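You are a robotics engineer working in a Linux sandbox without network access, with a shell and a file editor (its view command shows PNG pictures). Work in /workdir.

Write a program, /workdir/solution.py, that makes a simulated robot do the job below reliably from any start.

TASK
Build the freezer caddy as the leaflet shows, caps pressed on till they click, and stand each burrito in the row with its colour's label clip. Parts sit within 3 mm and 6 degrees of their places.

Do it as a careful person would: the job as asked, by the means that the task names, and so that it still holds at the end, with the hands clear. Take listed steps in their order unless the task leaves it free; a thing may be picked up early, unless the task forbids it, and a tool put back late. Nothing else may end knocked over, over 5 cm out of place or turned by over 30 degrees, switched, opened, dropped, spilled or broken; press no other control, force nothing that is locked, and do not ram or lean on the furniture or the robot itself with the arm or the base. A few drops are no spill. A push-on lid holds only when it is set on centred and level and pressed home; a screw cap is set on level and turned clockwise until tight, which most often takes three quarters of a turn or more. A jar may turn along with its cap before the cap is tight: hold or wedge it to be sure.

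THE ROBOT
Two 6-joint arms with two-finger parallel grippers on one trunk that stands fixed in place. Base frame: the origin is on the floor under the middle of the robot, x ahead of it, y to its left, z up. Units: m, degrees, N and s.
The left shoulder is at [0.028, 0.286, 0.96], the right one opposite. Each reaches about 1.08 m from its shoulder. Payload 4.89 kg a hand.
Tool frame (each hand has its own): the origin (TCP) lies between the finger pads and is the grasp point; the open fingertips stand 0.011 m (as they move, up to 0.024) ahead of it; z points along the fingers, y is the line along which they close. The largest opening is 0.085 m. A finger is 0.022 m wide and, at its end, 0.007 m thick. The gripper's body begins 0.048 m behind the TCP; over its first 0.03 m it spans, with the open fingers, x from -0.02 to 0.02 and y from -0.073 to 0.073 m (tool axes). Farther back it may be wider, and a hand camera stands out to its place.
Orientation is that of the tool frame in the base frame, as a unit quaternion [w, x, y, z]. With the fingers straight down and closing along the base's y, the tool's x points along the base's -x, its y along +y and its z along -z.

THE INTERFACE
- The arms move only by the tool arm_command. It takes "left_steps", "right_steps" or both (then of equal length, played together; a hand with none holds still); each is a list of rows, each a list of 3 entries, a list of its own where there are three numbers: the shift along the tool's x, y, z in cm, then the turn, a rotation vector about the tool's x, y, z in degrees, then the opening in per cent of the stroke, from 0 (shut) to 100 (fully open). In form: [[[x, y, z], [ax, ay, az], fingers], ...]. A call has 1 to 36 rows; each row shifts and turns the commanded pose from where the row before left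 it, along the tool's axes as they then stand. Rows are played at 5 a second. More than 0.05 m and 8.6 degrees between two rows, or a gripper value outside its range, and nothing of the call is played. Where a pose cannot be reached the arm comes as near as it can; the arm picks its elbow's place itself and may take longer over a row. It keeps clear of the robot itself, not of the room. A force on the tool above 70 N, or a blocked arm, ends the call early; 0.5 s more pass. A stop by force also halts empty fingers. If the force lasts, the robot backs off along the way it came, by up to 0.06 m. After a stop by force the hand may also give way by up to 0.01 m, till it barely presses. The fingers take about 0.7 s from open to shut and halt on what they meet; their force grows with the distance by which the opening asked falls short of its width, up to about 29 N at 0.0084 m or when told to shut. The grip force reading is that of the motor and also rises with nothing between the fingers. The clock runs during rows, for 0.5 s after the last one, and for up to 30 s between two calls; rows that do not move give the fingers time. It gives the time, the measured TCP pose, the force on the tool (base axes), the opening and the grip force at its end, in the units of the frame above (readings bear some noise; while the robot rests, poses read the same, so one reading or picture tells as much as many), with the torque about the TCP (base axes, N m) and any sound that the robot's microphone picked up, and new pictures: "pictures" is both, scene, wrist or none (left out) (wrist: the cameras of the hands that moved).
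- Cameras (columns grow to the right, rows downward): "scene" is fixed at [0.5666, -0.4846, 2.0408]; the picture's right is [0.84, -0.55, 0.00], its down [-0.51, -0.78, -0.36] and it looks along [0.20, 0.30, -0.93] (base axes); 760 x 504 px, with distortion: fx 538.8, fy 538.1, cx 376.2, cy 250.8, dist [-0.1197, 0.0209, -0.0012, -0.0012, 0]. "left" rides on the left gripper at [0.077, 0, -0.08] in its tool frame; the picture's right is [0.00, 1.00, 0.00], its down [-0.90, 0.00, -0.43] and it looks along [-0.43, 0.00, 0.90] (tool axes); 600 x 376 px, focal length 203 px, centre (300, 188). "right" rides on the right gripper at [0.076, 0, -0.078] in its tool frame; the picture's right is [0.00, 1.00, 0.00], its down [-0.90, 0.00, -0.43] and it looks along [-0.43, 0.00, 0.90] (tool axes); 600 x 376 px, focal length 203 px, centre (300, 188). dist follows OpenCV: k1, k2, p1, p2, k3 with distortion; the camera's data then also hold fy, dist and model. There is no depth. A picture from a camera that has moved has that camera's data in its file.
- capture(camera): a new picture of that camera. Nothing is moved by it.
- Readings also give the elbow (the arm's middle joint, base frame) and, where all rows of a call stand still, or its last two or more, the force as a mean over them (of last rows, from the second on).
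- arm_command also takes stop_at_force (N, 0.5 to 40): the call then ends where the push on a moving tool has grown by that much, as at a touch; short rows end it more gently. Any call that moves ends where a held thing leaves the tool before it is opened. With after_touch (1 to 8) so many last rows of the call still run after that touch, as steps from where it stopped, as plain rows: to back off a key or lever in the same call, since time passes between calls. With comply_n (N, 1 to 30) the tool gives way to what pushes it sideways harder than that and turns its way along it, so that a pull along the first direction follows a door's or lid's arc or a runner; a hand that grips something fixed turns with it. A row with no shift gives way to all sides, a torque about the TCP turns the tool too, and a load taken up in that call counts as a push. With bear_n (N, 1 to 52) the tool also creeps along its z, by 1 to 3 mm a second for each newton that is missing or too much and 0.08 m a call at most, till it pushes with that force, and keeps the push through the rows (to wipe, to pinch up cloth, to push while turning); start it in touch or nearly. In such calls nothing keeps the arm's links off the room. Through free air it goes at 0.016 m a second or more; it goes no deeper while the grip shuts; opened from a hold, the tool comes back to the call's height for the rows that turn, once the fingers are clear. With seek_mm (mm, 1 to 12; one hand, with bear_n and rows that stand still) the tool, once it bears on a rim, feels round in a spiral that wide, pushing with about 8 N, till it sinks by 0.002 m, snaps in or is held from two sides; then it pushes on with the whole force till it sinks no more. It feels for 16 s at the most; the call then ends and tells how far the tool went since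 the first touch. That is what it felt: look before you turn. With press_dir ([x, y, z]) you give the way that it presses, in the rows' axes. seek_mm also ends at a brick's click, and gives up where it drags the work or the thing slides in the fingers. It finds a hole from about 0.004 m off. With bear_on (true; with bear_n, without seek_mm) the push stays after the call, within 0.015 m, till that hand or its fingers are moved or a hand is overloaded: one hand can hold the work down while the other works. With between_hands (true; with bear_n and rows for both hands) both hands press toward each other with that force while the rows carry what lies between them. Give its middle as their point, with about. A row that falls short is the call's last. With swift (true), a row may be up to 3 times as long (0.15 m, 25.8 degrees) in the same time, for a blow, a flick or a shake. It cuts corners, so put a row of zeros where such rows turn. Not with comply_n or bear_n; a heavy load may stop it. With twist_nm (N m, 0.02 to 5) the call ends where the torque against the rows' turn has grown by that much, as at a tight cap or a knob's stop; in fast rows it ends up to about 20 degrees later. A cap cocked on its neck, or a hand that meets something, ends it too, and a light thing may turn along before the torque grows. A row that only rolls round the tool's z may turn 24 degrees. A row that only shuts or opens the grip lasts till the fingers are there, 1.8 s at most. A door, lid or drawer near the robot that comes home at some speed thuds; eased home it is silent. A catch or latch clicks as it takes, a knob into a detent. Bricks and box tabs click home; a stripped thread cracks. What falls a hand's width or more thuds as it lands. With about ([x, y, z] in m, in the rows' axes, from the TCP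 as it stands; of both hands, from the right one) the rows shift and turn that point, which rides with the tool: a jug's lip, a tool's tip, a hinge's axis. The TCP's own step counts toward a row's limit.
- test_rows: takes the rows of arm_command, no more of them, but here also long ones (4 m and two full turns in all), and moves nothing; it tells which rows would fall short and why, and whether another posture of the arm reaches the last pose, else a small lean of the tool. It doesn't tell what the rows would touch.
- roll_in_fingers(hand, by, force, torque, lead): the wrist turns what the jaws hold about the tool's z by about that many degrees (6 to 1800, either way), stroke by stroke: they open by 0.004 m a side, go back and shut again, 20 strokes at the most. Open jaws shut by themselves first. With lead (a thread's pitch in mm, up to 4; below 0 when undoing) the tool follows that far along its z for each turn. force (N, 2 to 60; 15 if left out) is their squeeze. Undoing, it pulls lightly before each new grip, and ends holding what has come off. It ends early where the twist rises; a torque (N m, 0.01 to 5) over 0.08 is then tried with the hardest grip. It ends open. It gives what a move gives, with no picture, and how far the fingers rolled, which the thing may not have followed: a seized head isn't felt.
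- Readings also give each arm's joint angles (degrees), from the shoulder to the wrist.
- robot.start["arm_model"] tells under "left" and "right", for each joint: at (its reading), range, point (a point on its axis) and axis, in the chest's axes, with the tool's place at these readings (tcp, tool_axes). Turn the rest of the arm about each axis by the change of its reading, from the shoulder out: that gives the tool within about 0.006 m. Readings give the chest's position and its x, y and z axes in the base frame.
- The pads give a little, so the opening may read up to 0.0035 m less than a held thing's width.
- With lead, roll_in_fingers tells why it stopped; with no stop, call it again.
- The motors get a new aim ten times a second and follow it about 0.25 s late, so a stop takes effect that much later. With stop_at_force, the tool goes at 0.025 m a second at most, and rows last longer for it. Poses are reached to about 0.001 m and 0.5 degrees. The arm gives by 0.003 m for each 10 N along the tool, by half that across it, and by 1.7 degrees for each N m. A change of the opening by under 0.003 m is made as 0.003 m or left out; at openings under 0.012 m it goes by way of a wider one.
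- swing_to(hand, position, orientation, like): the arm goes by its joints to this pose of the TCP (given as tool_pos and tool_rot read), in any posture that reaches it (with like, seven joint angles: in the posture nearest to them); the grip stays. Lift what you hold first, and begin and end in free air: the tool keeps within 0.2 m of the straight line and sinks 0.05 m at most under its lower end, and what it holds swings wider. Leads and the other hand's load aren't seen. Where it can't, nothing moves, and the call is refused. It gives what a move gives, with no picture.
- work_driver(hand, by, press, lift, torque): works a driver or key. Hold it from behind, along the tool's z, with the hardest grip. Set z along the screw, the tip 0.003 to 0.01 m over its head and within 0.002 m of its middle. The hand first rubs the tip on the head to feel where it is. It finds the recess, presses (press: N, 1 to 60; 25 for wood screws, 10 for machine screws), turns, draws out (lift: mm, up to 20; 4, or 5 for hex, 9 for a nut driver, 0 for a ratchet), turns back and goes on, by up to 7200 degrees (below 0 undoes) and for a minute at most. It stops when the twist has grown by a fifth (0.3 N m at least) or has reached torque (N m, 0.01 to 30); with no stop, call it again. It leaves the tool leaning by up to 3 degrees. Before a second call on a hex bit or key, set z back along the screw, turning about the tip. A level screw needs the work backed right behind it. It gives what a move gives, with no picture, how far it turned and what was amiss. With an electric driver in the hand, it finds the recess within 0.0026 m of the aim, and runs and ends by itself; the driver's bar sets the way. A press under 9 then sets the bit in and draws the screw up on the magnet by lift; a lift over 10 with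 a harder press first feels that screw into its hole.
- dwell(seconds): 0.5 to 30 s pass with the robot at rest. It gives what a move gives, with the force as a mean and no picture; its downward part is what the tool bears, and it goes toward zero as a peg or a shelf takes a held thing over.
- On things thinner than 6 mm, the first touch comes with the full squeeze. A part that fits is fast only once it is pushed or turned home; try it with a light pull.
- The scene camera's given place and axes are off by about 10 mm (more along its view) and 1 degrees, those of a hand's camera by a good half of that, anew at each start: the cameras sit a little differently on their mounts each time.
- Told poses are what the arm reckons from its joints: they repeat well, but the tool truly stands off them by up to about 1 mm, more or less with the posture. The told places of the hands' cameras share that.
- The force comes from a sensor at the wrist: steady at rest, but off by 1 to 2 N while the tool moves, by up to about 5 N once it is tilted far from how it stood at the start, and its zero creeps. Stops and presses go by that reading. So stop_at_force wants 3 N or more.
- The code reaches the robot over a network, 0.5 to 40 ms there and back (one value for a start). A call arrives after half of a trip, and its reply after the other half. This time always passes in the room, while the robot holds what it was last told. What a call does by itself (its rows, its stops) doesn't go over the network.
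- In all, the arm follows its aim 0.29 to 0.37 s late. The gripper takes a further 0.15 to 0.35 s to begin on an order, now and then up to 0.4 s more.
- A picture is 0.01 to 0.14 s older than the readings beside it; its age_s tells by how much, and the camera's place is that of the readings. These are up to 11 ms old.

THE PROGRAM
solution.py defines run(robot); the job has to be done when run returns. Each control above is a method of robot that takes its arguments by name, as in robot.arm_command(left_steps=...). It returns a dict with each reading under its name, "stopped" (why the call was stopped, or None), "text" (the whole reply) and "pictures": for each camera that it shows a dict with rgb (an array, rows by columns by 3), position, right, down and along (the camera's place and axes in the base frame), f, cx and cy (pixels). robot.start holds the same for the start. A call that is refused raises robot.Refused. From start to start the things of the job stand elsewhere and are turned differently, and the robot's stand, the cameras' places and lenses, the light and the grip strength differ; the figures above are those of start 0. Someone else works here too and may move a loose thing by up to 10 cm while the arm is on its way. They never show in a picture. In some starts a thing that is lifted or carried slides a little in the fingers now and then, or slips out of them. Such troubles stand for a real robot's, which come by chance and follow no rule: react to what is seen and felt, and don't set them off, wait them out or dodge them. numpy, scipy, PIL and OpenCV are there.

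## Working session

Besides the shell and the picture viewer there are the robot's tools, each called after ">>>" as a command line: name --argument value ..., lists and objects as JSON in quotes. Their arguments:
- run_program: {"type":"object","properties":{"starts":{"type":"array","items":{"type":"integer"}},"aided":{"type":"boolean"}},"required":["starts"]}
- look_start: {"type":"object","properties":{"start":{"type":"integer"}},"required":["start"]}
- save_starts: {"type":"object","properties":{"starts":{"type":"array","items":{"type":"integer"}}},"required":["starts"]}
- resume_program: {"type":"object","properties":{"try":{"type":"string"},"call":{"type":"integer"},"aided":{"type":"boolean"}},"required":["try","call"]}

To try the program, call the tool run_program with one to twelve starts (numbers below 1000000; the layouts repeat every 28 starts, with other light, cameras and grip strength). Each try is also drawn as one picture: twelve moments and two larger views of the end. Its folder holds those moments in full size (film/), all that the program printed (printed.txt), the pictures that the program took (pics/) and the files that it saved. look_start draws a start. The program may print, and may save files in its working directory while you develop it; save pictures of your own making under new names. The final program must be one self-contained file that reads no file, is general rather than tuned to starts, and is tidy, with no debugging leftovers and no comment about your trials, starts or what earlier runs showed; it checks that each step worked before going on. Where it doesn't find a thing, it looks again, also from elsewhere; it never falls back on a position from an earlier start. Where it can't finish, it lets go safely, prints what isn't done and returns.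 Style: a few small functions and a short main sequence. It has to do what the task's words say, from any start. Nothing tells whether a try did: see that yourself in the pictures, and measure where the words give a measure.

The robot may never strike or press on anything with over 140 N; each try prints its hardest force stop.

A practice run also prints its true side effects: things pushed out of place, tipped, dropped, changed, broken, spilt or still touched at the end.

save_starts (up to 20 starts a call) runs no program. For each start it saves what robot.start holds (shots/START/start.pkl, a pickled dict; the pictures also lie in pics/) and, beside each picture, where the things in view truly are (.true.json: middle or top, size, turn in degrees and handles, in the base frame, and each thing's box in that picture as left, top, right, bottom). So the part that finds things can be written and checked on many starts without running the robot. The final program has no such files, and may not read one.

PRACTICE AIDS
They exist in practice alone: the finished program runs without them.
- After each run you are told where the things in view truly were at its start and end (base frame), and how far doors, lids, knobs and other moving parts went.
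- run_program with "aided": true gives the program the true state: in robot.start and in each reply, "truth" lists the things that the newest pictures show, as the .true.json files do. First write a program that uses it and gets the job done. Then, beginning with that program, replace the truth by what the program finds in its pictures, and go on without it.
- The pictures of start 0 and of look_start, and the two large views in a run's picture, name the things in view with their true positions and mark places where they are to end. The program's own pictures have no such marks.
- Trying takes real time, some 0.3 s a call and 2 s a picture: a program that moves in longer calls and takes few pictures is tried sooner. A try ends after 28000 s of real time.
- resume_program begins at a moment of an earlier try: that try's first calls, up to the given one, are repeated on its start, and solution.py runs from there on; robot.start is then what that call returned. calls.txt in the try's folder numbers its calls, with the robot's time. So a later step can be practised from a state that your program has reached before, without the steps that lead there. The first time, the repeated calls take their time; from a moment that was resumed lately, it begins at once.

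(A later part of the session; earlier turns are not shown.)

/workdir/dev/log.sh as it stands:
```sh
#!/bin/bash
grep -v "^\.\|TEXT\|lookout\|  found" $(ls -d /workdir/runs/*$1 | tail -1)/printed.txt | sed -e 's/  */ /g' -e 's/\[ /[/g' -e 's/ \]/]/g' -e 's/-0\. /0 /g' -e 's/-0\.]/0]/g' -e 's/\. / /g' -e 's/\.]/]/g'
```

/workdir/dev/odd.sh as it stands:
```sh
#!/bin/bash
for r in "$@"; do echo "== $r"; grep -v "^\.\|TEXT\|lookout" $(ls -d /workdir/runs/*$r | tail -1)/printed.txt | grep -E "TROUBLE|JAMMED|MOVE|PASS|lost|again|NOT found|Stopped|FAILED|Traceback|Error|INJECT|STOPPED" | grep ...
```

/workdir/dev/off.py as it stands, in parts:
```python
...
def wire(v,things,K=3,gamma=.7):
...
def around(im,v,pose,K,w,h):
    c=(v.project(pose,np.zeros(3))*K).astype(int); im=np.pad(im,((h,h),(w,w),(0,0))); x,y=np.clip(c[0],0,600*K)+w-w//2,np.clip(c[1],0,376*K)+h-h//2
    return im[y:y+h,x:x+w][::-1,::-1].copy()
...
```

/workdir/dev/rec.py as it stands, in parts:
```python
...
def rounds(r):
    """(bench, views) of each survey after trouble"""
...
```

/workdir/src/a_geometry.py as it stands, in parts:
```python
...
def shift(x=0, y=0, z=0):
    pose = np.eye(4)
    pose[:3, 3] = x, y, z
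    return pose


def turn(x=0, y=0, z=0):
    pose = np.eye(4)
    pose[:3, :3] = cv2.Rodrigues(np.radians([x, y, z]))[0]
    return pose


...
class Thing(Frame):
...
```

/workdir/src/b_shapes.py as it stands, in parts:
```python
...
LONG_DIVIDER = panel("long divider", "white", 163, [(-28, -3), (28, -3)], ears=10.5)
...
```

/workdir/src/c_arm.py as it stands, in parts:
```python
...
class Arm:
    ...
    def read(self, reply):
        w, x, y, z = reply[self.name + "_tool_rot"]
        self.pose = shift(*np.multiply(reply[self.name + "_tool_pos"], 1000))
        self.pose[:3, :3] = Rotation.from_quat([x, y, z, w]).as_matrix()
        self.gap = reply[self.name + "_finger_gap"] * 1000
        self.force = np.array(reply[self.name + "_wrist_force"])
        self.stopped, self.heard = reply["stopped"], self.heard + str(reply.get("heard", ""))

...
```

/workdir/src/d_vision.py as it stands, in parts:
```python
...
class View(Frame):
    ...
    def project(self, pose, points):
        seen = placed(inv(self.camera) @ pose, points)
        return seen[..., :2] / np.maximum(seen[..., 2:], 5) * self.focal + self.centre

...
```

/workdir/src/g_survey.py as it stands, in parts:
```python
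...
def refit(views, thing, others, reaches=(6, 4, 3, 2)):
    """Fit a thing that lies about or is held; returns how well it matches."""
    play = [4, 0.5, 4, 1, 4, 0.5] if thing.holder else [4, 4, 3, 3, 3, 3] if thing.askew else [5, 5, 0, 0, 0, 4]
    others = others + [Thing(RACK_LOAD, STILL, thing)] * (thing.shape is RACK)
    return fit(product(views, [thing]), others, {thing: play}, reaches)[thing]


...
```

```bash
cd /workdir && N=70 W=150 dev/odd.sh 018_start0 018_start5 018_start7; cat dev/rec.py dev/st.py dev/off.py
```

```text
== 018_start0
INJECT ('lift', 0.91) row 2 of 5 at [223 -64 94] @136
 found again short divider [0.82 0.82 0.75 0.75] @171 (232 -63 38 up+z yaw 7) TRUE[-0.2 0.3 0] tilt 0
 found again short divider [0.84 0.84 0.74 0.74] @188 (232 -62 38 up+z yaw 7) TRUE[0.1 0.3 0] tilt 0
 STOPPED stopped in row 5 (right hand): the held thing left the tool; the commanded pose is now the measured one call 219
 found again short divider [0.9 0.9 0.4 0.39] @255 (216 -14 38 up+z yaw 7) TRUE[-0.8 0 0] tilt 0
 found again short divider [0.89 0.88 0.51 0.38] @273 (216 -14 38 up+z yaw 7) TRUE[-0.8 -0.1 0] tilt 0
INJECT ('carry', 0.47) row 8 of 20 at [-134 -88 160] @478
 found again red burrito [0.49 0.49 0.41 0.35] askew @511 (-148 -86 37 up-y yaw -159) TRUE[-0.1 0.5 -0.3] tilt 109
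 found again red burrito [0.52 0.51 0.31 0.28] askew @528 (-148 -86 37 up+y yaw 21) TRUE[0.2 0.8 0.1] tilt 109
INJECT ('carry', 0.35) row 5 of 17 at [-211 -39 135] @559
 found again red burrito [0.61 0.58 0.58 0.5] askew @592 (-288 -47 39 up-y yaw -0) TRUE[-0.8 -0.2 0.9] tilt 65
 found again red burrito [0.56 0.55 0.38 0.33] askew @606 (-289 -47 39 up+y yaw -180) TRUE[-0.4 0 1.2] tilt 65
TROUBLE the red burrito has moved @615
TROUBLE the red burrito has moved @655
TROUBLE the red burrito has moved @697
FAILED 15 red burrito the red burrito has moved @697
 JAMMED (0, 0) True [-20.4 -0.3 -32.2 0.3 -0.1 -0.2] [-1.8 2.5 1] 41.6
 STOPPED stopped in row 25 (right hand): the held thing left the tool; the commanded pose is now the measured one call 758
 found again green burrito [0.82 0.74 0.74 0.74] @794 (163 73 21 up+y yaw -151) TRUE[0 -0.1 0] tilt 90
 found again green burrito [0.78 0.71 0.71 0.7] @811 (163 73 21 up+y yaw -151) TRUE[-0.1 0 0] tilt 90
MOVE green burrito @811 (163 73 21 up+y yaw -151) TRUE[-0.1 0 0] tilt 90 to @811 (400 -40 21 up-x yaw 150) TRUE[-236.8 112.5 0] tilt 90 [R c35 t15 r-1
== 018_start5
INJECT ('carry', 0.86) row 12 of 17 at [-9 60 153] @52
 found again side panel [0.95 0.44 0.33 0.32] @86 (-32 150 2 up+y yaw 1) TRUE[-0.7 -0.8 0] tilt 90
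 found again side panel [0.96 0.87 0.87 0.85] @106 (-33 150 2 up+y yaw 1) TRUE[-0.4 -0.7 0] tilt 90
TROUBLE the side panel is out of reach @129
TROUBLE the side panel is out of reach @162
TROUBLE the side panel is out of reach @196
TROUBLE the side panel is out of reach @232
FAILED 1 side panel the side panel is out of reach @232
 STOPPED stopped in row 8 (right hand): the held thing left the tool; the commanded pose is now the measured one call 243
 found again end panel [0.85 0.85 0.41 0.28] askew @279 (-144 -90 30 up+z yaw -2) TRUE[-0.3 -0.2 -0.8] tilt 37
 found again end panel [0.83 0.83 0.83 0.83] askew @296 (-144 -90 29 up+z yaw -2) TRUE[-0.2 -0.1 -0.5] tilt 37
INJECT ('carry', 0.48) row 7 of 17 at [-138 -22 118] @330
 found again end panel [0.86 0.86 0.86 0.85] askew @363 (-136 -39 9 up-y yaw -112) TRUE[-0.6 0.2 -0.2] tilt 82
 found again end panel [0.85 0.85 0.85 0.85] askew @381 (-136 -39 9 up-y yaw -112) TRUE[-0.5 0.3 -0.1] tilt 82
PASS end panel @381 (-136 -39 9 up-y yaw -112) TRUE[-0.5 0.3 -0.1] tilt 82 [L c30 t8 r-8 e67 s8 o76 g(40 0)] [L c303 t46 r-27 e65 s19 o76 g(40 0)] [R 
INJECT ('carry', 0.79) row 20 of 28 at [30 8 165] @468
 lost rack @504 (223 -35 0 up+z yaw 7) 
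 found again rack [0.69 0.67 0.67 0.4] @504 (216 -39 0 up+z yaw 26) 
 found again long divider [0.74 0.31 0.23 0.21] askew @504 (62 9 74 up-y yaw -23) TRUE[0.1 0.2 -0.4] tilt 90
 found again rack [0.66 0.65 0.36 0.36] @538 (216 -39 0 up+z yaw 25) 
 found again long divider [0.42 0.22 0.16 0.12] askew @538 (62 10 74 up-y yaw -23) TRUE[0.2 -0.1 0] tilt 90
PASS long divider @538 (62 10 74 up-y yaw -23) TRUE[0.2 -0.1 0] tilt 90 [R c15 t0 r0 e32 s70 o76 g(-0 0)] [R c317 t46 r-35 e58 s-125 o76 g(-0 0)] [L c
 JAMMED (0, 0.0) True [-0.2 0 -59.2 0.2 -0.2 0.1] [0.1 -0.6 2] 4.0
 JAMMED (2, 0.0) True [-1 -0.6 -59.4 -0.3 -0.5 0.1] [-0.4 -0.9 0.6] 4.0
 JAMMED (-2, 0.0) True [-1.7 0.1 -28.8 0 -0.3 -0.2] [0.4 -0.6 1.4] 4.0
 JAMMED (0, 1.5) True [-2.1 -0.2 -36.8 0.2 0.2 0.2] [0.9 -2.3 0.3] 4.0
 JAMMED (0, -1.5) True [-0.8 -0.4 -16.6 -0.1 -0.3 0] [0.1 -0.8 1.5] 4.0
 JAMMED (4, 0.0) True [-4.9 -0.4 -56.6 0 -0.4 -0] [0.3 -1.1 0.5] 4.0
 JAMMED (-4, 0.0) True [-2.4 0.1 -40.3 -0.1 0.2 -0.1] [0.4 -1.4 1.4] 4.0
 JAMMED (2, 1.5) True [-1.4 1 -36.5 -0.2 -0.3 -0] [0.4 0.3 1.7] 4.0
 JAMMED (-2, -1.5) True [-1.3 0.8 -40.1 0 -0.2 0] [0.6 -1.1 1.5] 4.0
 JAMMED (0, 3.0) True [0.1 -1.6 -14.1 -0.1 -0.2 -0.2] [0.1 -1 1] 4.0
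 JAMMED (0, -3.0) True [-0.3 0.3 -15.6 0 -0.1 -0.2] [1.6 -0.7 0.8] 4.0
TROUBLE the long divider does not go home @640
INJECT ('lower', 0.03) row 0 of 23 at [84 58 117] @745
 found again cap [0.96 0.28 0.13 0.12] askew @780 (82 63 82 up+z yaw 0) 
 found again cap [0.96 0.85 0.83 0.82] askew @798 (82 63 82 up+z yaw 0) 
TROUBLE the red clip did not stay in its place @838
 lost red clip @873 (-4 -54 54 up+z yaw -178) TRUE[-0.7 1.5 -24.7] tilt 0
 found again red clip [0.79 0.35 0.34 0.33] askew @873 (-4 -53 32 up-z yaw -178) TRUE[-0.4 0.2 -3.3] tilt 0
 NOT found again red clip [0.27 0.23 0.22 0.22] askew @891 (-4 -53 73 up+z yaw 1) TRUE[-0.9 0.9 -44.4] tilt 0
TROUBLE no red clip is in sight @891
 found again red clip [0.82 0.81 0.4 0.29] askew @925 (-4 -53 30 up-z yaw -178) TRUE[-0.3 0.3 -1.3] tilt 0
 found again red clip [0.38 0.36 0.35 0.3] askew @943 (-3 -51 29 up-x yaw 169) TRUE[-1.7 -1.2 -0.4] tilt 0
TROUBLE the red clip is out of reach @943
TROUBLE the red clip is out of reach @978
FAILED 11 red clip the red clip is out of reach @978
Stopped, as the red clip is out of reach Not in place: side panel, red clip, green clip, red burrito, red burrito, red burrito, green burrito, green b
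== 018_start7
INJECT ('lower', 0.3) row 2 of 36 at [-6 58 143] @56
 found again side panel [0.95 0.86 0.47 0.19] askew @90 (-3 57 42 up+z yaw -3) TRUE[-0.5 0.9 0.1] tilt 0
 found again side panel [0.94 0.86 0.85 0.84] askew @108 (-3 58 42 up+z yaw -3) TRUE[0.2 0.5 0.3] tilt 0
 JAMMED (0, 0.0) True [-6.3 -0.3 -25.8 -0.1 -0.1 -0.1] [-0.1 0.4 0.3] 4.1
INJECT ('carry', 0.54) row 12 of 25 at [-65 93 151] @234
 NOT found again long divider [0.24 0.2 0.19 0.17] @267 (467 -175 2 up+y yaw -2) TRUE[-444.6 176.2 40] tilt 0
 NOT found again long divider [0.24 0.2 0.19 0.17] @267 (467 -175 2 up+y yaw -2) TRUE[-444.6 176.2 40] tilt 0
TROUBLE no long divider is in sight @267
 found again long divider [0.42 0.3 0.29 0.25] askew @301 (580 -194 23 up+z yaw 179) TRUE[-557 194.9 18.5] tilt 0
 NOT found again long divider [0.34 0.34 0.33 0.29] askew @316 (46 322 159 up-y yaw -89) TRUE[-6.4 -233.9 -128.9] tilt 0
TROUBLE no long divider is in sight @316
 NOT found again long divider [0.33 0.3 0.27 0.21] @350 (401 -178 2 up+y yaw 3) TRUE[-378.3 179 40] tilt 0
 NOT found again long divider [0.33 0.32 0.26 0.22] @350 (401 -178 2 up+y yaw 2) TRUE[-378.4 178.8 40] tilt 0
TROUBLE no long divider is in sight @350
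FAILED 6 long divider no long divider is in sight @350
INJECT ('carry', 0.37) row 5 of 18 at [-124 -88 104] @365
 NOT found again long divider [0.3 0.26 0.19 0.17] @399 (470 -175 2 up+y yaw -2) TRUE[-447 175.8 40] tilt 0
 found again cap [0.97 0.72 0.7 0.69] @399 (-92 -109 8 up+z yaw -20) 
 NOT found again long divider [0.29 0.23 0.14 0.12] @416 (468 -175 2 up+y yaw -2) TRUE[-445.7 176.1 40] tilt 0
 found again cap [0.97 0.68 0.65 0.58] @416 (-92 -109 8 up+z yaw -20) 
TROUBLE the cap is not where it was @424
 lost cap @455 (-93 -109 8 up+z yaw -20) 
 found again long divider [0.52 0.23 0.21 0.19] @455 (581 -185 2 up+y yaw -4) TRUE[-558.2 185.2 40] tilt 0
 found again cap [0.95 0.87 0.86 0.74] @455 (-28 -135 8 up+z yaw -74) 
 found again long divider [0.47 0.18 0.17 0.13] askew @484 (38 322 137 up-z yaw 108) TRUE[2.4 -233.4 -107] tilt 0
 found again cap [0.97 0.86 0.84 0.6] @484 (-28 -135 8 up+z yaw -90) 
INJECT ('carry', 0.22) row 2 of 14 at [167 42 87] @555
 found again cap [0.85 0.76 0.75 0.69] @591 (203 88 8 up+z yaw -20) 
 found again cap [0.89 0.8 0.66 0.65] @610 (203 88 8 up+z yaw -19) 
 JAMMED (0, 0.0) True [-4.4 -0.5 -11.4 0 0.1 -0] [-0.9 -0.1 1.4] 40.1
 JAMMED (0, 1.2) True [-4 0.2 -11.7 -0.1 -0.5 -0.1] [-0.2 -0.3 1.5] 40.1
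 JAMMED (0, -1.2) True [-0.6 -0.3 -1 0.1 0.1 0.2] [-2.4 -0.3 0.5] 40.1
 JAMMED (0, 2.4) True [-4.5 -0.1 -11.7 0.2 0 -0.2] [-0.7 -0.1 1.8] 40.1
INJECT ('carry', 0.87) row 21 of 27 at [29 -38 204] @715
 found again red burrito [0.51 0.38 0.33 0.27] askew @748 (9 18 90 up-y yaw 55) TRUE[-0.2 0.6 -0.8] tilt 106
 found again red burrito [0.49 0.34 0.33 0.25] askew @766 (9 18 90 up-y yaw 54) TRUE[0 0.3 -0.5] tilt 106
INJECT ('carry', 0.66) row 11 of 20 at [131 32 195] @882
 found again green burrito [0.72 0.7 0.7 0.7] @918 (152 126 21 up+y yaw -36) TRUE[-0.4 -0.5 0] tilt 90
 found again green burrito [0.69 0.68 0.68 0.68] @932 (152 126 21 up+y yaw -36) TRUE[-0.5 -0.4 0] tilt 90
from ev import *
import off
class R: n=0;t=0;truth=[]
off._R=R
exec(open('/workdir/dev/tail.py').read().split('def describe(')[1].join(['def describe(','']).split('class _P(')[0],off.__dict__)
def rounds(r):
    """(bench, views) of each survey after trouble"""
    S=states(r); ns=list(S[1]); txt=open(S[0]+'/printed.txt').read().split('\n')
    for i,l in enumerate(txt):
        if l.startswith('TROUBLE'):
            a=int(l.split('@')[-1]); f=[x for x in txt[i+1:] if '@' in x][:1]
            if not f: continue
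            e=int(f[0].split('@')[1].split()[0]); vs=[n for n in ns if a<n<=e]
            if len(vs)>6:
                b,*V=get(S,*vs); R.truth=b.truth=[o for n in vs for o in S[1][n][1].truth]; R.n=e
                yield a,b,V
if __name__=='__main__':
  for a,b,V in rounds(sys.argv[1]):
    t0=time.time(); print('--',a,len(V)); relocate(b,V); update(b,V,True); print(round(time.time()-t0),'s')
from off import *
ORDER={}
class U(pickle.Unpickler):
    def persistent_load(s,p): return None if p[0]=='none' else fingers(p[1]) if p[0]=='fingers' else globals()[p[1]]
def rundir(r): return sorted(glob.glob('/workdir/runs/*%s'%r))[-1]
def revive(v,d):
    if v.light is not None: return v
    f=[f for f in sorted(glob.glob(d+'/pics/*.png'),key=lambda f:int(f.split('/')[-1].split('_')[0])) if '/000_' not in f][ORDER[d].index(v.n)]; assert v.arm.name in f; v.raw=cv2.imread(f)[...,::-1].copy()
    keep=dict(local=v.local,robot_parts=v.robot_parts)
    View.__init__(v,v.arm,dict(rgb=v.raw,f=v.focal,cx=v.centre[0]+.5,cy=v.centre[1]+.5),[]); v.__dict__.update(keep); return v
def states(r):
    d=rundir(r); f=open(d+'/state.pkl','rb'); out={}
    while True:
        try: n,v,b=U(f).load(); out[n]=(v,b)
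        except EOFError: ORDER[d]=list(out); return d,out
def get(S,*ns):
    """views ns in the bench of the last one"""
    d,o=S; b=o[ns[-1]][1]; vs=[]
    for n in ns:
        v=revive(o[n][0],d); v.mount=[a for a in b.arms if a.name==v.arm.name][0].mount; vs.append(v)
    return (b,*vs)
import glob,pickle,sys,os,time
for f in sorted(glob.glob('/workdir/src/*.py')): exec(compile(open(f).read(),f,'exec'))
sys.path.insert(0,'/workdir/dev'); sys.path.insert(0,'/workdir')
from mont import mont
np.set_printoptions(suppress=True,linewidth=200,precision=2)
def truth(s):
    import json
    out={}
    for c in ('scene','left','right'):
        for t in json.load(open(f'/workdir/shots/{s}/pics/000_{c}.true.json'))['things']: out[(t['name'],tuple(t['centre']))]=t
    return list(out.values())
class FakeRobot:
    def __init__(s,k): s.start=pickle.load(open(f'/workdir/shots/{k}/start.pkl','rb'))
LOGS={int(f.split('start')[1].split('/')[0]):f for f in sorted(glob.glob('/workdir/runs/01[01]*/log.pkl'))}
def load(k):
    L=pickle.load(open(LOGS[k],'rb')); arms={n:Arm(FakeRobot(k),n) for n in ('left','right')}; V=[]
    for l in L:
        a=arms[l['arm']]; a.pose=l['pose']; a.gap=l['gap']; v=View(a,l['pic'],[]); v.tag=l['tag']; v.arm=a; v.raw=l['pic']['rgb']; V.append(v)
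    return arms,V
def true_things(k):
    out=[]; T=truth(k); b=[t for t in T if t['name']=='caddy base'][0]; nclip=0
    for t in T:
        P=shift(*np.array(t['centre'])*1000)@turn(z=t['yaw']); n=t['name']
        if n=='caddy base': out.append(Thing(BASE,P@shift(z=-41)))
        elif n=='frozen burrito': out.append(Thing(RED_BURRITO if t['centre'][1]>b['centre'][1] else GREEN_BURRITO,P@turn(x=90)))
        elif n=='label clip': out.append(Thing(RED_CLIP,P@turn(x=t['tilt'])))
        else: out.append(Thing({s.name:s for s in (SIDE_PANEL,END_PANEL,SHORT_DIVIDER,LONG_DIVIDER)}[n],P))
    return out
def draw(v,things,others=None,K=2,reach=1.5,crop=None):
    im=cv2.resize(v.raw[...,::-1],None,fx=K,fy=K,interpolation=cv2.INTER_CUBIC)
    for t in things:
        p,n,seen,ok=v.edges(t,things if others is None else others,reach); uv=v.project(t.pose,p); e=((uv-seen)*n).sum(1)
        for q,e_,o in zip(uv,e,ok): cv2.circle(im,tuple(np.round(q*K+K/2-.5).astype(int)),1,(255,0,255) if not o else (0,255,0) if abs(e_)<0.5 else (0,0,255) if e_>0 else (255,0,0),-1)
    return im[::-1,::-1].copy()
def wire(v,things,K=3,gamma=.7):
    im=cv2.resize(v.raw[...,::-1],None,fx=K,fy=K,interpolation=cv2.INTER_CUBIC); im=np.clip((im/255.)**gamma*255,0,255).astype('u1')
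    for f in things:
        for p in f.shape.pieces:
            uv=(v.project(f.pose,p)*K+K/2-.5).round().astype('i4')
            if len(p)!=8: cv2.polylines(im,[cv2.convexHull(uv)],True,(0,255,0),1); continue
            for a in range(8):
                for b in (1,2,4):
                    if not a&b: cv2.line(im,tuple(map(int,uv[a])),tuple(map(int,uv[a|b])),(0,255,0),1)
    return im
def around(im,v,pose,K,w,h):
    c=(v.project(pose,np.zeros(3))*K).astype(int); im=np.pad(im,((h,h),(w,w),(0,0))); x,y=np.clip(c[0],0,600*K)+w-w//2,np.clip(c[1],0,376*K)+h-h//2
    return im[y:y+h,x:x+w][::-1,::-1].copy()
def calib(arms,V,base):
    for a in arms.values():
        vs=[v for v in V if v.arm is a and v.tag in('cal','first')]; L={base:[10,10,2,0,0,4],a.mount:[6,6,10,1,1,1]}
        fit(product(vs,[base]),[],L,(14,14,12,8,5,3)); q=fit([(v,t) for v in vs for t in (base,v.robot_parts[-1])],[],L,(5,3,2,1.5,1.5))
    return q
```

```bash
cd /workdir && dev/log.sh 018_start11 | sed -n '/@322/,$p' | cut -c1-220 | head -30; sed -n '330,345p' runs/018_start11/calls.txt | cut -c1-260
```

```text
short divider @322 t1026 (231 -11 38 up+z yaw 1) TRUE[-0.1 -0.7 0] tilt 0 [R c7 t0 r0 e36 s-73 o21 g(-12 26)] [R c3 t0 r0 e33 s4 o21 g(-12 26)]
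 before grasp 0.89 [2.9 -0.3 0 0 0 -0.3]
 before grasp 0.85 [-3.1 0.3 0 0 0 0.3]
 gripped 3.8 [-0.5 0.2 1.2 0.2 -0.1 0] [0.1 0 0.3]
INJECT ('carry', 0.92) row 11 of 15 at [34 -5 143] @335
TROUBLE something slipped out of the right hand @335
TROUBLE the right arm did not arrive: it fell short @337
 caddy 0.01 [-10.6 -12.7 0 0 0 -9.3] [270.2 -81.5 0 0 0 -73.2]
 lost rack @370 t1162 (231 -36 0 up+z yaw 0) 
 lost long divider @370 t1162 (224 31 38 up+z yaw 7) TRUE[26.4 -108.9 4] tilt 0
 lost green burrito @370 t1162 (403 -110 21 up+y yaw -3) TRUE[116.5 -29.4 0] tilt 90
 lost green burrito @370 t1162 (414 -26 21 up+y yaw -174) TRUE[113.1 -28.4 0] tilt 90
 lost green clip @370 t1162 (140 -81 17 up+z yaw 62) TRUE[34.4 -67.1 0] tilt 0
 lost cap @370 t1162 (97 -107 8 up+z yaw -25) 
 NOT found again rack [0.26 0.24 0.23 0.15] @370 t1162 (422 -90 0 up+z yaw -6) 
 NOT found again long divider [0.19 0.16 0.12 0.12] @370 t1162 (249 -84 38 up+z yaw 85) TRUE[1.7 5.7 4] tilt 0
TROUBLE the left arm did not arrive: it fell short @377
 caddy 0.11 [-15.5 -14.3 0 0 0 0.2] [277.9 -80.3 0 0 0 -5.7]
 NOT found again long divider [0.34 0.23 0.21 0.2] @408 t1302 (442 -16 38 up+z yaw -1) TRUE[27.5 -2.2 0] tilt 0
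TROUBLE the right arm did not arrive: it fell short @417
FAILED 5 short divider the right arm did not arrive: it fell short @417
Stopped, as the right arm did not arrive: it fell short Not in place: short divider, long divider, cap, cap, cap, cap, red clip, green clip, red burrito, red burrito, red burrito, green burrito, green burrito, green burr
MOVE short divider @417 t1356 (438 -65 132 up+z yaw 60) TRUE[-13 -23 -35.8] tilt 90 to @417 t1356 (415 -165 38 up+z yaw -6) TRUE[10.3 77 58] tilt 90 [R c0 t16 r-0 e55 s1 o21 g(-12 26)] [R c6 t0 r0 e67 s-63 o21 g(-12 26)]
END calls 422 time 1371.8 cpu 175
330 1058.8 s arm_command
331 1059.9 s arm_command
332 1061.4 s arm_command
333 1063.1 s arm_command
334 1067.4 s arm_command
335 1069.7 s arm_command
336 1071.3 s arm_command
337 1076.7 s arm_command
338 1078.4 s arm_command
339 1079.9 s arm_command
340 1087.9 s arm_command
341 1092.5 s arm_command
342 1092.6 s capture
343 1096.9 s arm_command
344 1096.9 s capture
345 1103.4 s arm_command
```

View /workdir/runs/018_start11/film.png

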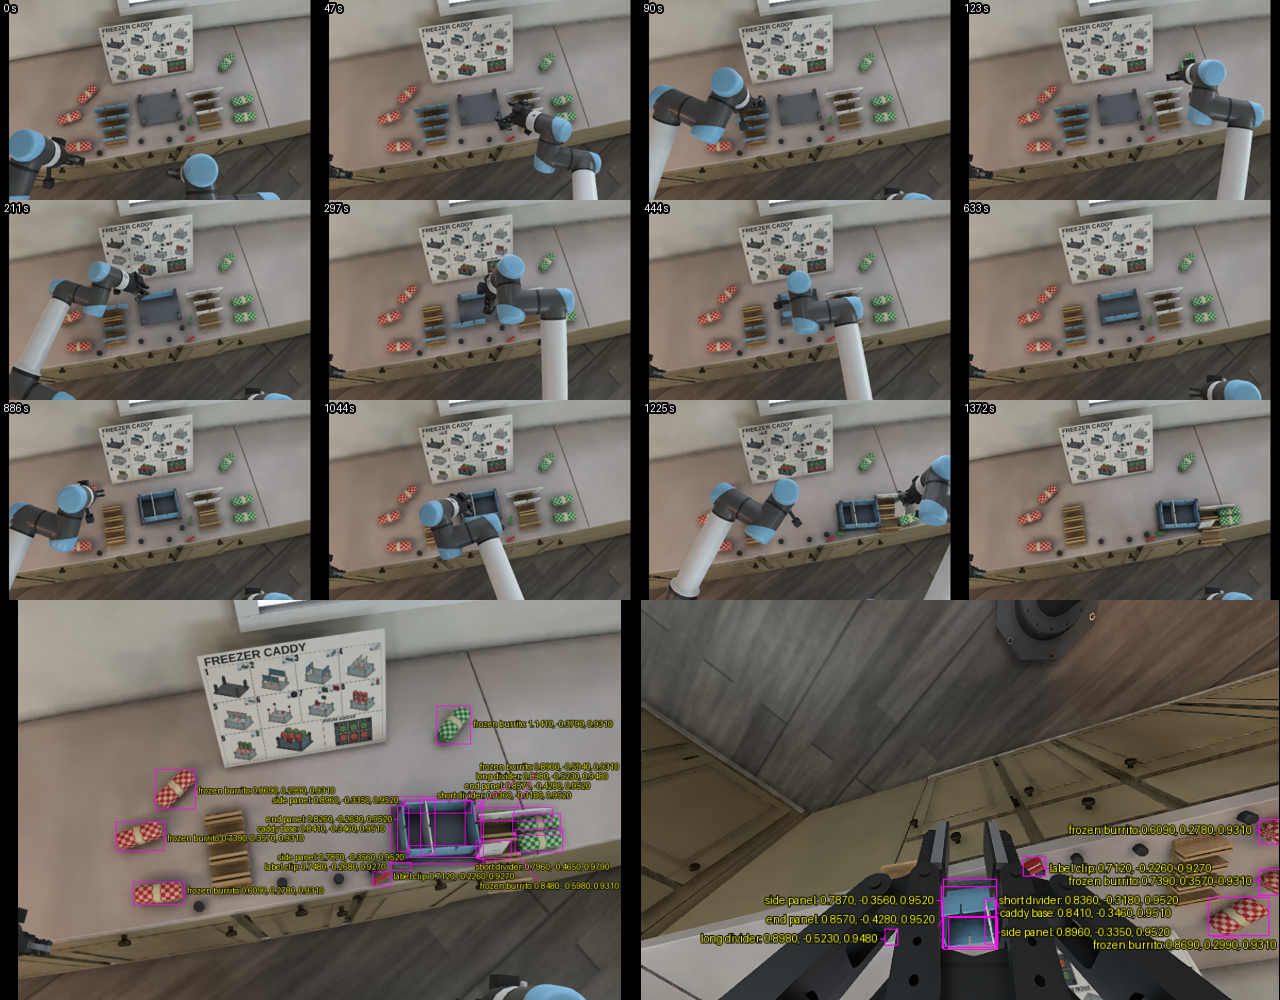

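```bash
cd /workdir && dev/log.sh 018_start18 | sed -n '/@431/,/@604/p' | cut -c1-200 | head -24; echo; dev/log.sh 018_start0 | sed -n '/@606/,/@697/p' | cut -c1-200 | head -24; echo;  dev/log.sh 018_start5 | sed -n '/PASS long/,/@745/p' | cut -c1-200 | grep -v JAMM | head -32; echo; dev/log.sh 018_start7 | sed -n '/@610/,/@715/p' | cut -c1-200 | grep -A14 'green clip @'
```

```text
INJECT ('carry', 0.28) row 4 of 17 at [-57 -119 63] @431
TROUBLE something slipped out of the right hand @431
 caddy 0.8 [1.4 -7.2 -0.2 0 0 2] [-7.4 -4.8 0.2 0 0 0]
TROUBLE the cap is out of reach @487
 caddy 0.79 [1.4 -7.1 -0.3 0 0 2] [-7.4 -4.9 0.3 0 0 -0.1]
cap @521 t1657 (-64 -92 12 up+y yaw -48) [R c33 t40 r-0 e75 s126 o38 g(-19 19)] [R c22 t50 r0 e94 s20 o38 g(-19 19)]
 before grasp 0.51 [-0.2 0 0.2 0 0 0]
 before grasp 0.53 [0 0 -0.6 0 0.7 0]
 gripped 22.3 [0 -0.1 0.4 0.2 -0.1 0] [-0.6 1.1 2.3]
 inspect @532 0.76 0.65 [-0.2 0 -0.7 0 0 0.1] [-0.2 -0.1 -0.2 0 0 0] 
 JAMMED (0.0, 0.0) True [-7.3 -0.2 -6 0.1 -1 -0.4] [0.8 0.9 2.1] 22.1
 inspect @539 0.75 0.81 [0.1 0.4 0.1 0 0 -0.1] [0.5 -0.1 0 0 -0.1 0] 
 JAMMED (1.5, 0.0) True [-7.1 -0.2 -6.2 0.3 -0.5 0.1] [0.8 0.7 3.1] 22.1
 inspect @545 0.76 0.71 [-0.3 -0.1 0.1 0 0 0.1] [0.5 -0.1 0.1 0 -0.1 0] 
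 JAMMED (-1.5, 0.0) True [-6.4 0.2 -6.1 0 -0.7 -0.4] [0.2 0.6 1.4] 22.1
 (reconsidered) False 0.78 0.72
 inspect @552 0.79 0.71 [0 0.1 -0.7 0 0 -0.1] [0.6 -0.2 -0.1 0 -0.7 0] 
 JAMMED (0.0, 1.5) True [-6.9 -0.2 -6.2 -0.1 -0.9 0] [0.7 1.2 3.2] 22.1
 inspect @559 0.74 0.91 [0 0.1 0.3 0 0 0.1] [0.2 -0.1 0.2 0 0 0] 
 JAMMED (0.0, -1.5) True [-6.9 -0.5 -6.2 -0.2 -0.5 0.2] [-0.8 0.1 2.7] 22.1
 inspect @566 0.76 0.88 [-0.1 -0.1 0.2 0 0 0.1] [0.1 0 -0.3 0 0 0] 
 JAMMED (3.0, 0.0) True [-6.5 0.2 -6 0.3 -0.5 0.1] [-0.1 0 2.2] 22.1
 inspect @573 0.75 0.83 [0.2 -0.2 0.1 0 0 0] [-0.2 0 0 0 0 0] 
 JAMMED (-3.0, 0.0) True [-5.8 0.8 -4.8 0.1 -1 0] [0.1 0.4 1.5] 22.1

red burrito @606 t1774 (-289 -47 39 up+y yaw -180) TRUE[-0.4 0 1.2] tilt 65 [L c20 t22 r-6 e67 s-61 o52 g(-7 42)] [L c20 t45 r0 e91 s-21 o52 g(-7 42)]
 before grasp 0.72 [-1 0.2 -0.8 -0.6 0.4 -0.8]
 before grasp 0.74 [-0.5 1 3.1 5.1 2.2 0.1]
TROUBLE the red burrito has moved @615
 caddy 0.8 [384.9 -45.7 -0.4 0 0 -82.5] [-0.9 0.9 0.4 0 0 0]
red burrito @647 t1896 (-289 -47 40 up+y yaw -180) TRUE[-0.6 0.1 -0.1] tilt 65 [L c17 t22 r-6 e67 s-61 o52 g(-7 42)] [L c20 t45 r0 e91 s-21 o52 g(-7 42)]
 before grasp 0.77 [-0.9 -0.5 -0.1 -0.4 0.7 1]
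 before grasp 0.74 [-0.6 1.3 3.1 5.4 2.2 0.2]
TROUBLE the red burrito has moved @655
 caddy 0.8 [418.2 -108.2 0.3 0 0 88.4] [-1 0.8 -0.3 0 0 -0.1]
red burrito @689 t2038 (-288 -46 40 up+y yaw -179) TRUE[-0.8 -0.6 0] tilt 65 [L c19 t29 r5 e69 s-48 o52 g(-6 43)] [L c15 t37 r0 e85 s-23 o52 g(-6 43)]
 before grasp 0.67 [0 0.1 -0.1 0 0.8 0.7]
 before grasp 0.74 [-0.2 3.9 1.2 5.9 -0.3 -0.4]
TROUBLE the red burrito has moved @697

PASS long divider @538 t1739 (62 10 74 up-y yaw -23) TRUE[0.2 -0.1 0] tilt 90 [R c15 t0 r0 e32 s70 o76 g(-0 0)] [R c317 t46 r-35 e58 s-125 o76 g(-0 0)] [L c333 t55 r44 e47 s-128 o21 g(-51 26)] [200 -5
 before grasp 0.96 [-0.2 0.1 0 -0.1 -0.1 0.1]
 before grasp 0.9 [0.8 -0.2 0.3 -2.4 0 0.2]
 gripped 60.0 [0.8 0.1 -0.3 0 -0.4 -0.3] [-0.9 -0.2 1]
 before grasp 0.91 [0.5 0.1 0.1 -0.1 -0.2 -0.9]
 before grasp 0.89 [0.1 -0.2 0.1 0.2 0 0.1]
 gripped 4.0 [0.2 -0.2 0 -0.1 -0.4 0.1] [3.5 1.2 1.2]
long divider @565 t1830 (200 -51 120 up+y yaw -78) TRUE[1.3 1.1 0.1] tilt 55 [L c0 t54 r44 e47 s-129 o21 g(-51 26)] [L c15 t0 r0 e39 s-53 o21 g(-51 26)]
 inspect @568 0.69 0.87 [0.2 -0.4 0.3 0 0 -0.5] [-0.1 0 -1.4 0 0.4 0] TRUE[-0.5 -0.2 -0.6] tilt 1
 inspect @575 0.68 0.86 [-0.5 0 -0.2 0 0 -0.1] [-0.3 0 0.2 0 0.1 0] TRUE[-0.1 -0.2 -0.1] tilt 1
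 inspect @582 0.71 0.92 [0.2 0.2 0 0 0 0.1] [0 0 -0.1 0 0.1 0] TRUE[0.3 -0.5 0.5] tilt 1
 (reconsidered) False 0.64 0.63
 inspect @589 0.65 0.85 [-0.2 -0.2 0 0 0 -0.1] [-0.4 0 -4.1 0.1 3.7 0] TRUE[0.2 -0.2 0.3] tilt 4
 inspect @596 0.61 0.9 [0.2 0.2 0.2 0 0 -0.2] [-0.1 0 0.2 0 0 0] TRUE[0.1 0 0] tilt 0
 inspect @603 0.64 0.84 [0.2 -1.3 0.2 0 0 -0.6] [0 0 0.9 0 -0.4 0] TRUE[0.2 -0.2 -0.5] tilt 1
 inspect @610 0.61 0.87 [-0.4 0 0.1 0 0 -0.1] [-0.1 0.1 1.1 0 -0.7 0] TRUE[-0.3 -0.1 0] tilt 1
 inspect @615 0.66 0.85 [-0.1 0.3 0 0 0 0.3] [-0.1 0 0.1 0 -0.3 0] TRUE[0.6 -0.4 0.1] tilt 0
 inspect @620 0.77 0.9 [0.3 1.3 -0.1 0 0 0.6] [0.3 0 -0.1 0 -0.2 0] TRUE[0.1 0.2 0] tilt 1
 inspect @627 0.65 0.88 [0 -0.2 0.5 0 0 -0.2] [0.1 0 0 0 -0.1 0] TRUE[-0.7 -0.7 0.2] tilt 0
 inspect @634 0.8 0.99 [0.2 1.5 -0.6 0 0 0.5] [0.1 0 0.2 0 0 0] TRUE[-0.3 -0.3 0.2] tilt 0
TROUBLE the long divider does not go home @640
 caddy 0.68 [3.5 -4.1 -0.5 0 0 1.4] [-3.6 4.1 0.5 0 0 0.6]
long divider @672 t2041 (-397 -24 237 up+z yaw 73) TRUE[-0.1 -0.8 -0.3] tilt 3 [L c0 t0 r0 e77 s-5 o21 g(-51 26)] [L c15 t0 r0 e39 s-53 o21 g(-51 26)]
 inspect @676 0.65 0.88 [0.2 0 -0.3 0 0 -0.2] [0.4 0 0 0 0.2 0] TRUE[-0.8 -0.7 -0.1] tilt 3
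 lowered (0, 0.0) True [0.5 0 -0.5 0 -0.1 0.3] [0.1 -1.3 1.7] 4.0
 inspect @684 0.76 0.92 [-0.7 -0.2 0.1 0 0 -0.2] [-0.6 -0.1 0 0 0 -0.1] TRUE[0.4 0 -0.2] tilt 0
cap @685 t2085 (128 -151 8 up+z yaw -23) [L c9 t10 r0 e43 s-1 o38 g(-4 21)] [L c4 t10 r0 e45 s18 o38 g(-4 21)]
 before grasp 1.0 [-0.3 -0.1 0 0 0 -0.4]
 before grasp 1.0 [0.4 0.8 0 0 0 -0.9]
 gripped 24.0 [0.2 0.4 -0.4 0.1 0.3 0.1] [0.7 0.2 1.8]
 inspect @697 0.75 0.91 [-0.2 -0.1 0.1 0 0 -0.1] [1.1 0 -0.2 0 0 0] 
 lowered (0.0, 0.0) True snap [-0.9 -0.5 0.6 -0.2 0 -0.1] [0.3 2.4 1.5] 24.0

green clip @653 t2125 (289 -174 17 up+z yaw -26) TRUE[-0.3 -1.1 0] tilt 0 [R c21 t20 r0 e97 s-6 o54 g(-0 27)] [R c25 t20 r0 e31 s-5 o54 g(-0 27)]
 before grasp 0.92 [0.2 -1.4 0 0 0 -1.1]
 before grasp 1.0 [0.2 -0.1 0 0 0 0.9]
 gripped 40.1 [0 -0.4 -0.9 -0.2 -0.3 -0.1] [-0.7 0 0.3]
 inspect @668 0.77 0.85 [-0.6 0.5 0.4 0 0 0.3] [0 -0.9 -0.4 0 0 0] TRUE[-0.2 1.2 -0.7] tilt 0
 JAMMED (0, 0.0) True [-4.4 -0.5 -11.4 0 0.1 0] [-0.9 -0.1 1.4] 40.1
 inspect @675 0.76 0.9 [0.4 0.1 0.1 0 0 0] [0 -0.2 0.1 0 0 0] TRUE[-0.2 1.2 0] tilt 0
 JAMMED (0, 1.2) True [-4 0.2 -11.7 -0.1 -0.5 -0.1] [-0.2 -0.3 1.5] 40.1
 inspect @680 0.76 0.89 [0.1 -0.2 0 0 0 0] [0 0.4 -0.2 0 0 0] TRUE[-0.1 1.1 -0.8] tilt 1
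 JAMMED (0, -1.2) True [-0.6 -0.3 -1 0.1 0.1 0.2] [-2.4 -0.3 0.5] 40.1
 inspect @687 0.77 0.9 [0.1 0.1 -0.3 0 0 0] [0 -0.3 0 0 0 0] TRUE[-0.1 1.3 -0.6] tilt 0
 JAMMED (0, 2.4) True [-4.5 -0.1 -11.7 0.2 0 -0.2] [-0.7 -0.1 1.8] 40.1
 inspect @694 0.76 0.85 [-0.1 0.2 0 0 0 -0.1] [0 0.2 0 0 0 0] TRUE[-0.9 1 0.1] tilt 0
 lowered (0, -2.4) False [-0.2 -0.1 0.9 0.2 -0.2 0] [-0.6 0.2 0.3] 40.1
 inspect @701 0.8 0.55 [-0.1 -0.4 0 0 0 0] [0.2 -0.8 -0.3 0.1 0.1 0.2] TRUE[-0.4 0.5 0.4] tilt 0
```

```bash
cd /workdir/dev && cat mont.py | head -20; cat > t56.py <<'E'
from rec import *
a,b,V=next(x for x in rounds('018_start7') if x[0]>200)
T=Thing(LONG_DIVIDER,shift(902,105,912)@turn(z=-72)@turn(x=90))
ims=[around(wire(v,[T],K=2,gamma=1),v,T.pose,2,400,300) for v in V if abs(v.project(T.pose,np.zeros(3))-[300,188]).max()<300]
print(len(V),len(ims))
ims+=[ims[0]*0]*(-len(ims)%4)
cv2.imwrite('../v/a.png',np.vstack([np.hstack(ims[i:i+4]) for i in range(0,len(ims),4)]))
print(refit(V,T,b.things))
E
OMP_NUM_THREADS=1 python t56.py
```

```text
import sys,cv2,numpy as np
def mont(files,out,cols=2,scale=1.0,flip=True):
    ims=[]
    for f in files:
        im=cv2.imread(f) if isinstance(f,str) else f
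        if flip and im.shape[1]==600: im=im[::-1,::-1].copy()
        im=cv2.resize(im,None,fx=scale,fy=scale,interpolation=cv2.INTER_CUBIC)
        if isinstance(f,str): cv2.putText(im,f.split('/')[-1][:-4],(5,18),0,0.6,(0,255,255),2)
        ims.append(im)
    H=max(i.shape[0] for i in ims); W=max(i.shape[1] for i in ims)
    ims=[np.pad(i,((0,H-i.shape[0]),(0,W-i.shape[1]),(0,0))) for i in ims]
    while len(ims)%cols: ims.append(ims[0]*0)
    cv2.imwrite(out,np.vstack([np.hstack(ims[i:i+cols]) for i in range(0,len(ims),cols)]))
if __name__=='__main__':
    mont(sys.argv[4:],sys.argv[1],int(sys.argv[2]),float(sys.argv[3]))
14 14
0.1547233676387869
```

View /workdir/v/a.png

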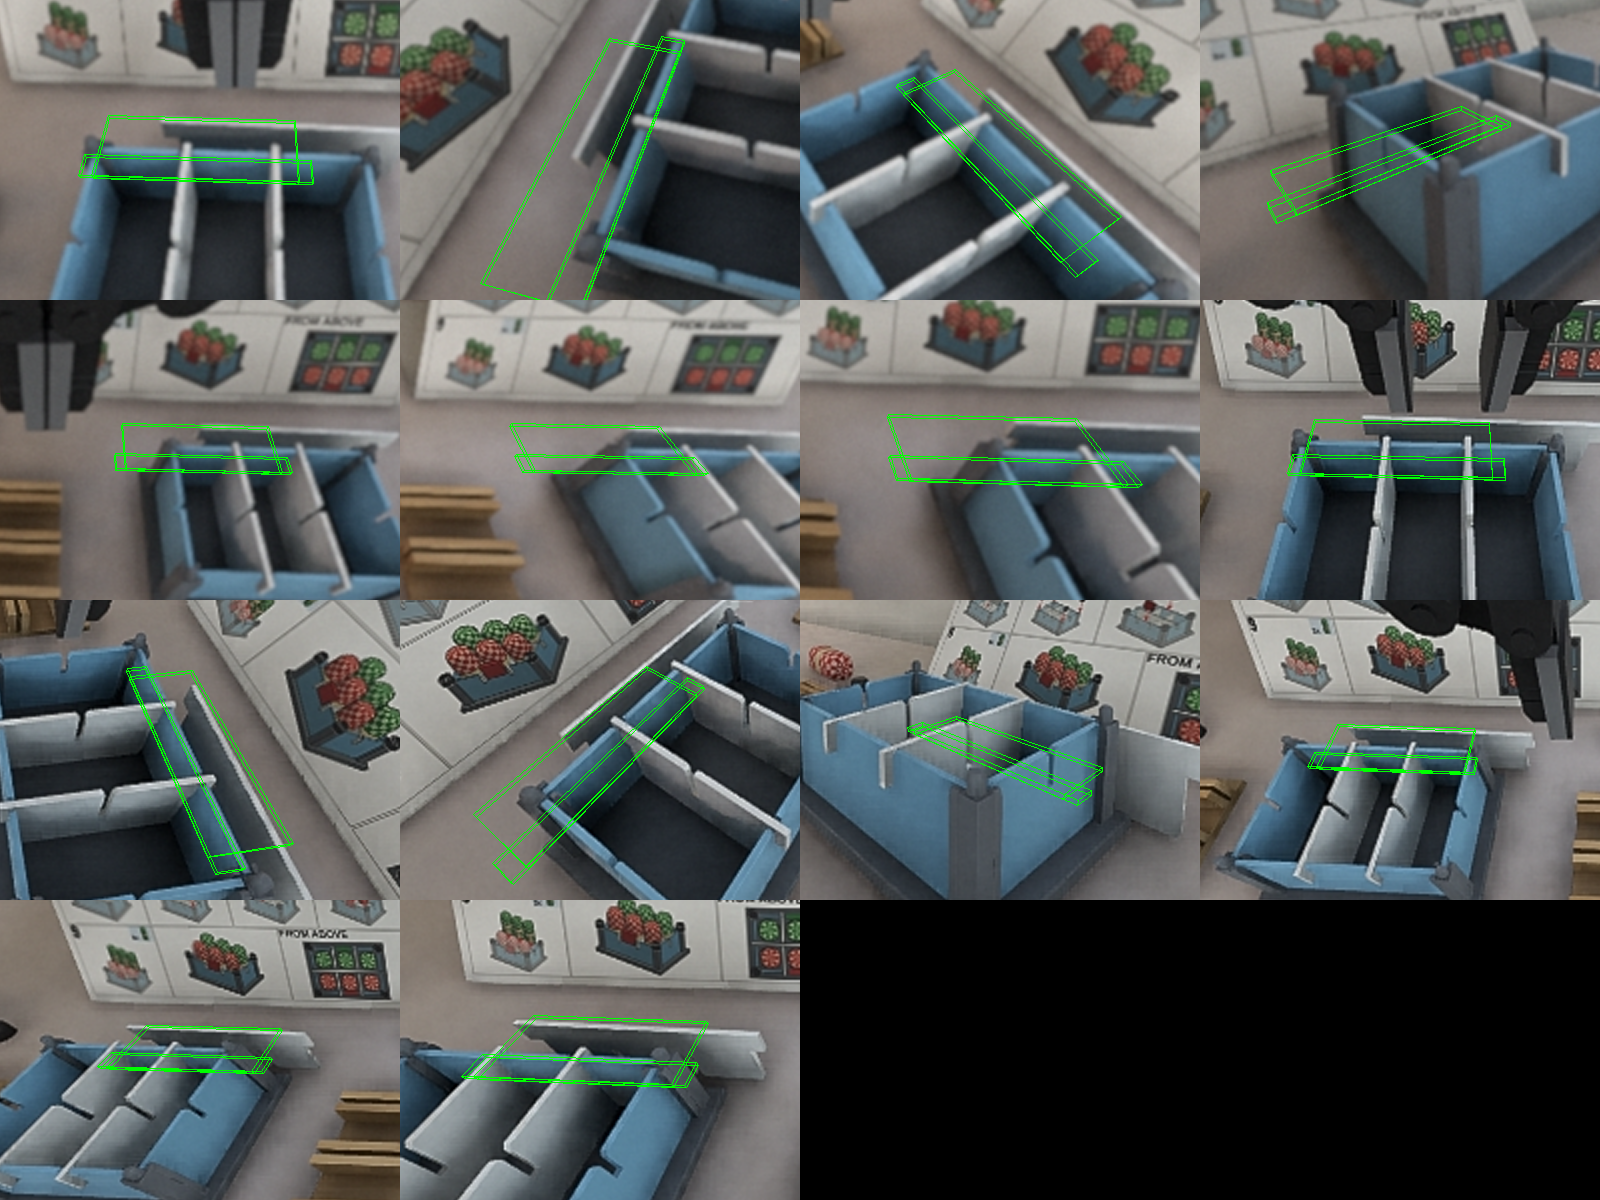

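```bash
cd /workdir && for r in runs/01[2-8]*/printed.txt; do grep -H -B3 "left the tool" $r | grep -v "TEXT\|before grasp" | cut -c1-170 | sed 's/runs.//; s/printed.txt//; s/  */ /g'; done | grep -v TROUBLE | head -50; sed -n '752,760p' runs/018_start0/calls.txt;  sed -n '239,244p' runs/018_start5/calls.txt; dev/log.sh 018_start0 | grep -A1 "green burrito @7[0-9][0-9]" | head -8 | cut -c1-200; dev/log.sh 018_start7 | grep -E "long divider @2|MOVE|PASS" | cut -c1-220
```

```text
014_start5/- gripped 4.0 [-0.5 -0.3 0.1 0.2 0.1 0. ] [ 0.5 -0.1 0.3]
014_start5/: STOPPED stopped in row 7 (left hand): the held thing left the tool; the commanded pose is now the measured one call 73
016_start15/- gripped 3.8 [-0.1 -0.3 0.2 0.1 0.2 0.1] [ 0.1 -0.1 -0.1]
016_start15/: STOPPED stopped in row 5 (right hand): the held thing left the tool; the commanded pose is now the measured one call 107
--
016_start15/- gripped 39.7 [-0.5 0.1 -0.6 -0. 0. 0.1] [ 0.4 -0.5 -0.8]
016_start15/- HEARD thud call 382
016_start15/: STOPPED stopped in row 19 (left hand): the held thing left the tool; the commanded pose is now the measured one call 382
016_start17/- gripped 4.0 [ 0. 0.7 -0.1 -0.2 -0.1 -0.1] [0.6 0. 0.1]
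016_start17/: STOPPED stopped in row 4 (right hand): the held thing left the tool; the commanded pose is now the measured one call 101
018_start0/- gripped 3.9 [ 0.4 -0.2 -0.3 -0.1 0.3 -0.1] [0.5 0.9 0.3]
018_start0/: STOPPED stopped in row 5 (right hand): the held thing left the tool; the commanded pose is now the measured one call 219
--
018_start0/- gripped 43.9 [ 1.5 -0.7 -1.1 0.1 0.1 0.1] [-1.8 3.9 2.8]
018_start0/: STOPPED stopped in row 25 (right hand): the held thing left the tool; the commanded pose is now the measured one call 758
018_start5/- gripped 4.0 [ 0.7 -0.3 0.8 -0.2 -0.4 -0.4] [-0.7 -0.2 0.7]
018_start5/: STOPPED stopped in row 8 (right hand): the held thing left the tool; the commanded pose is now the measured one call 243
752 2223.6 s capture
753 2224.7 s arm_command
754 2225.7 s arm_command
755 2226.7 s arm_command
756 2228.9 s arm_command
757 2229.9 s arm_command
758 2235.5 s arm_command
759 2237.2 s arm_command
760 2245.0 s arm_command
239 790.0 s arm_command
240 791.0 s arm_command
241 792.3 s arm_command
242 793.9 s arm_command
243 796.0 s arm_command
244 797.7 s arm_command
green burrito @720 t2141 (402 -116 21 up+y yaw -178) TRUE[-1.5 0.6 0] tilt 90 [R c26 t45 r-0 e83 s113 o52 g(-7 42)] [R c37 t45 r0 e58 s-46 o52 g(-7 42)]
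 before grasp 0.91 [-0.3 0 0.7 0 0.4 0]
--
green burrito @746 t2203 (422 149 21 up+y yaw -15) TRUE[-2.1 -0.2 0] tilt 90 [R c145 t54 r-15 e27 s135 o85 g(-10 48)] [R c30 t37 r0 e58 s-44 o52 g(-10 48)]
 before grasp 0.72 [-1.1 0 -1.7 0 -1.4 0]
long divider @223 t669 (221 23 38 up+z yaw -2) TRUE[-0.3 0 0] tilt 0 [L c40 t35 r0 e26 s131 o21 g(60 35)] [L c37 t35 r0 e78 s117 o21 g(60 35)]
```

```bash
cd /workdir && python - <<'E'
import glob,re,numpy as np
n=0
for f in sorted(glob.glob('runs/01[4-8]*/printed.txt')):
    L=[l for l in open(f).read().split('\n') if 'TEXT' not in l and 'lookout' not in l and 'reconsid' not in l]; part=''
    for i,l in enumerate(L):
        if re.match(r'[a-z ]+ @\d+ t',l): part=l.split('@')[0]
        if 'inspect' in l and 'gripped' in L[i-1]:
            a=re.findall(r'\[([^\]]*)\]',l)
            try: v=np.array(a[1].split(),float)
            except Exception: continue
            n+=1
            if np.linalg.norm(v[:3])>3.5 or np.linalg.norm(v[3:])>3.5: print(f[5:16],part,v)
print(n)
E
```

```text
014_start0/ short divider  [-0.1 -0.2 -5.  -0.1 -0.5 -0.1]
014_start14 short divider  [-0.6 -0.  -3.6 -0.1 -0.8 -0.1]
014_start14 red clip  [ 0.  -0.  -1.7 -4.9  0.1 -0. ]
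014_start14 red burrito  [-2.1  0.3 -1.9  0.   4.5 -0. ]
014_start14 green burrito  [-3.7 -0.1  1.4  0.1 -0.3  0. ]
014_start14 green burrito  [ 1.5 -0.1 -3.   0.1 -3.5  0. ]
014_start22 end panel  [-5.3 -0.2  2.4 -0.6 -0.2 -0.2]
014_start5/ short divider  [-0.4 -0.  -4.   0.2 -0.6  0.1]
015_start15 short divider  [-3.3 -0.1  2.3 -0.  -0.7  0.2]
015_start15 long divider  [-3.6 -0.   0.4  0.1  0.1  0.2]
015_start17 green clip  [-0.2  5.1 -0.  -3.9  0.1  0. ]
015_start17 red burrito  [-4.9  0.3 -4.   0.3 -6.7  0. ]
015_start22 end panel  [-5.5 -0.1  1.8 -0.4 -0.4 -0.2]
015_start8/ red clip  [ 0.1 -0.5  0.1  3.5 -0.1  0.1]
015_start8/ red burrito  [-0.8  0.3 -4.4  0.  -0.8 -0. ]
015_start8/ red burrito  [ 1.1  0.2 -3.6  0.2  0.8 -0. ]
015_start8/ green burrito  [-5.4  0.1  0.1  0.1 -3.3  0. ]
016_start15 short divider  [ -3.5  -0.1 -16.1   0.1   0.5  -0.1]
016_start17 short divider  [-0.4 -0.  -4.6 -0.1 -1.2 -0.1]
016_start4/ short divider  [  4.7   0.2 -22.3  -0.1   5.   -0.2]
016_start4/ green burrito  [ 3.9 -0.6 -0.9 -0.1 -4.5 -0. ]
018_start0/ short divider  [-2.7 -0.2 -5.1 -0.1 -0.9  0.1]
018_start0/ long divider  [-5.3 -0.1 -0.4 -0.1  0.1 -0.1]
018_start0/ red burrito  [-5.7  0.  -2.6  0.3  7.8  0.4]
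018_start0/ green burrito  [  4.1  -0.   -2.6   0.6 -12.   -0.6]
018_start7/ red burrito  [-3.2  0.2 -3.1 -0.9 -2.5 -0.5]
273
```

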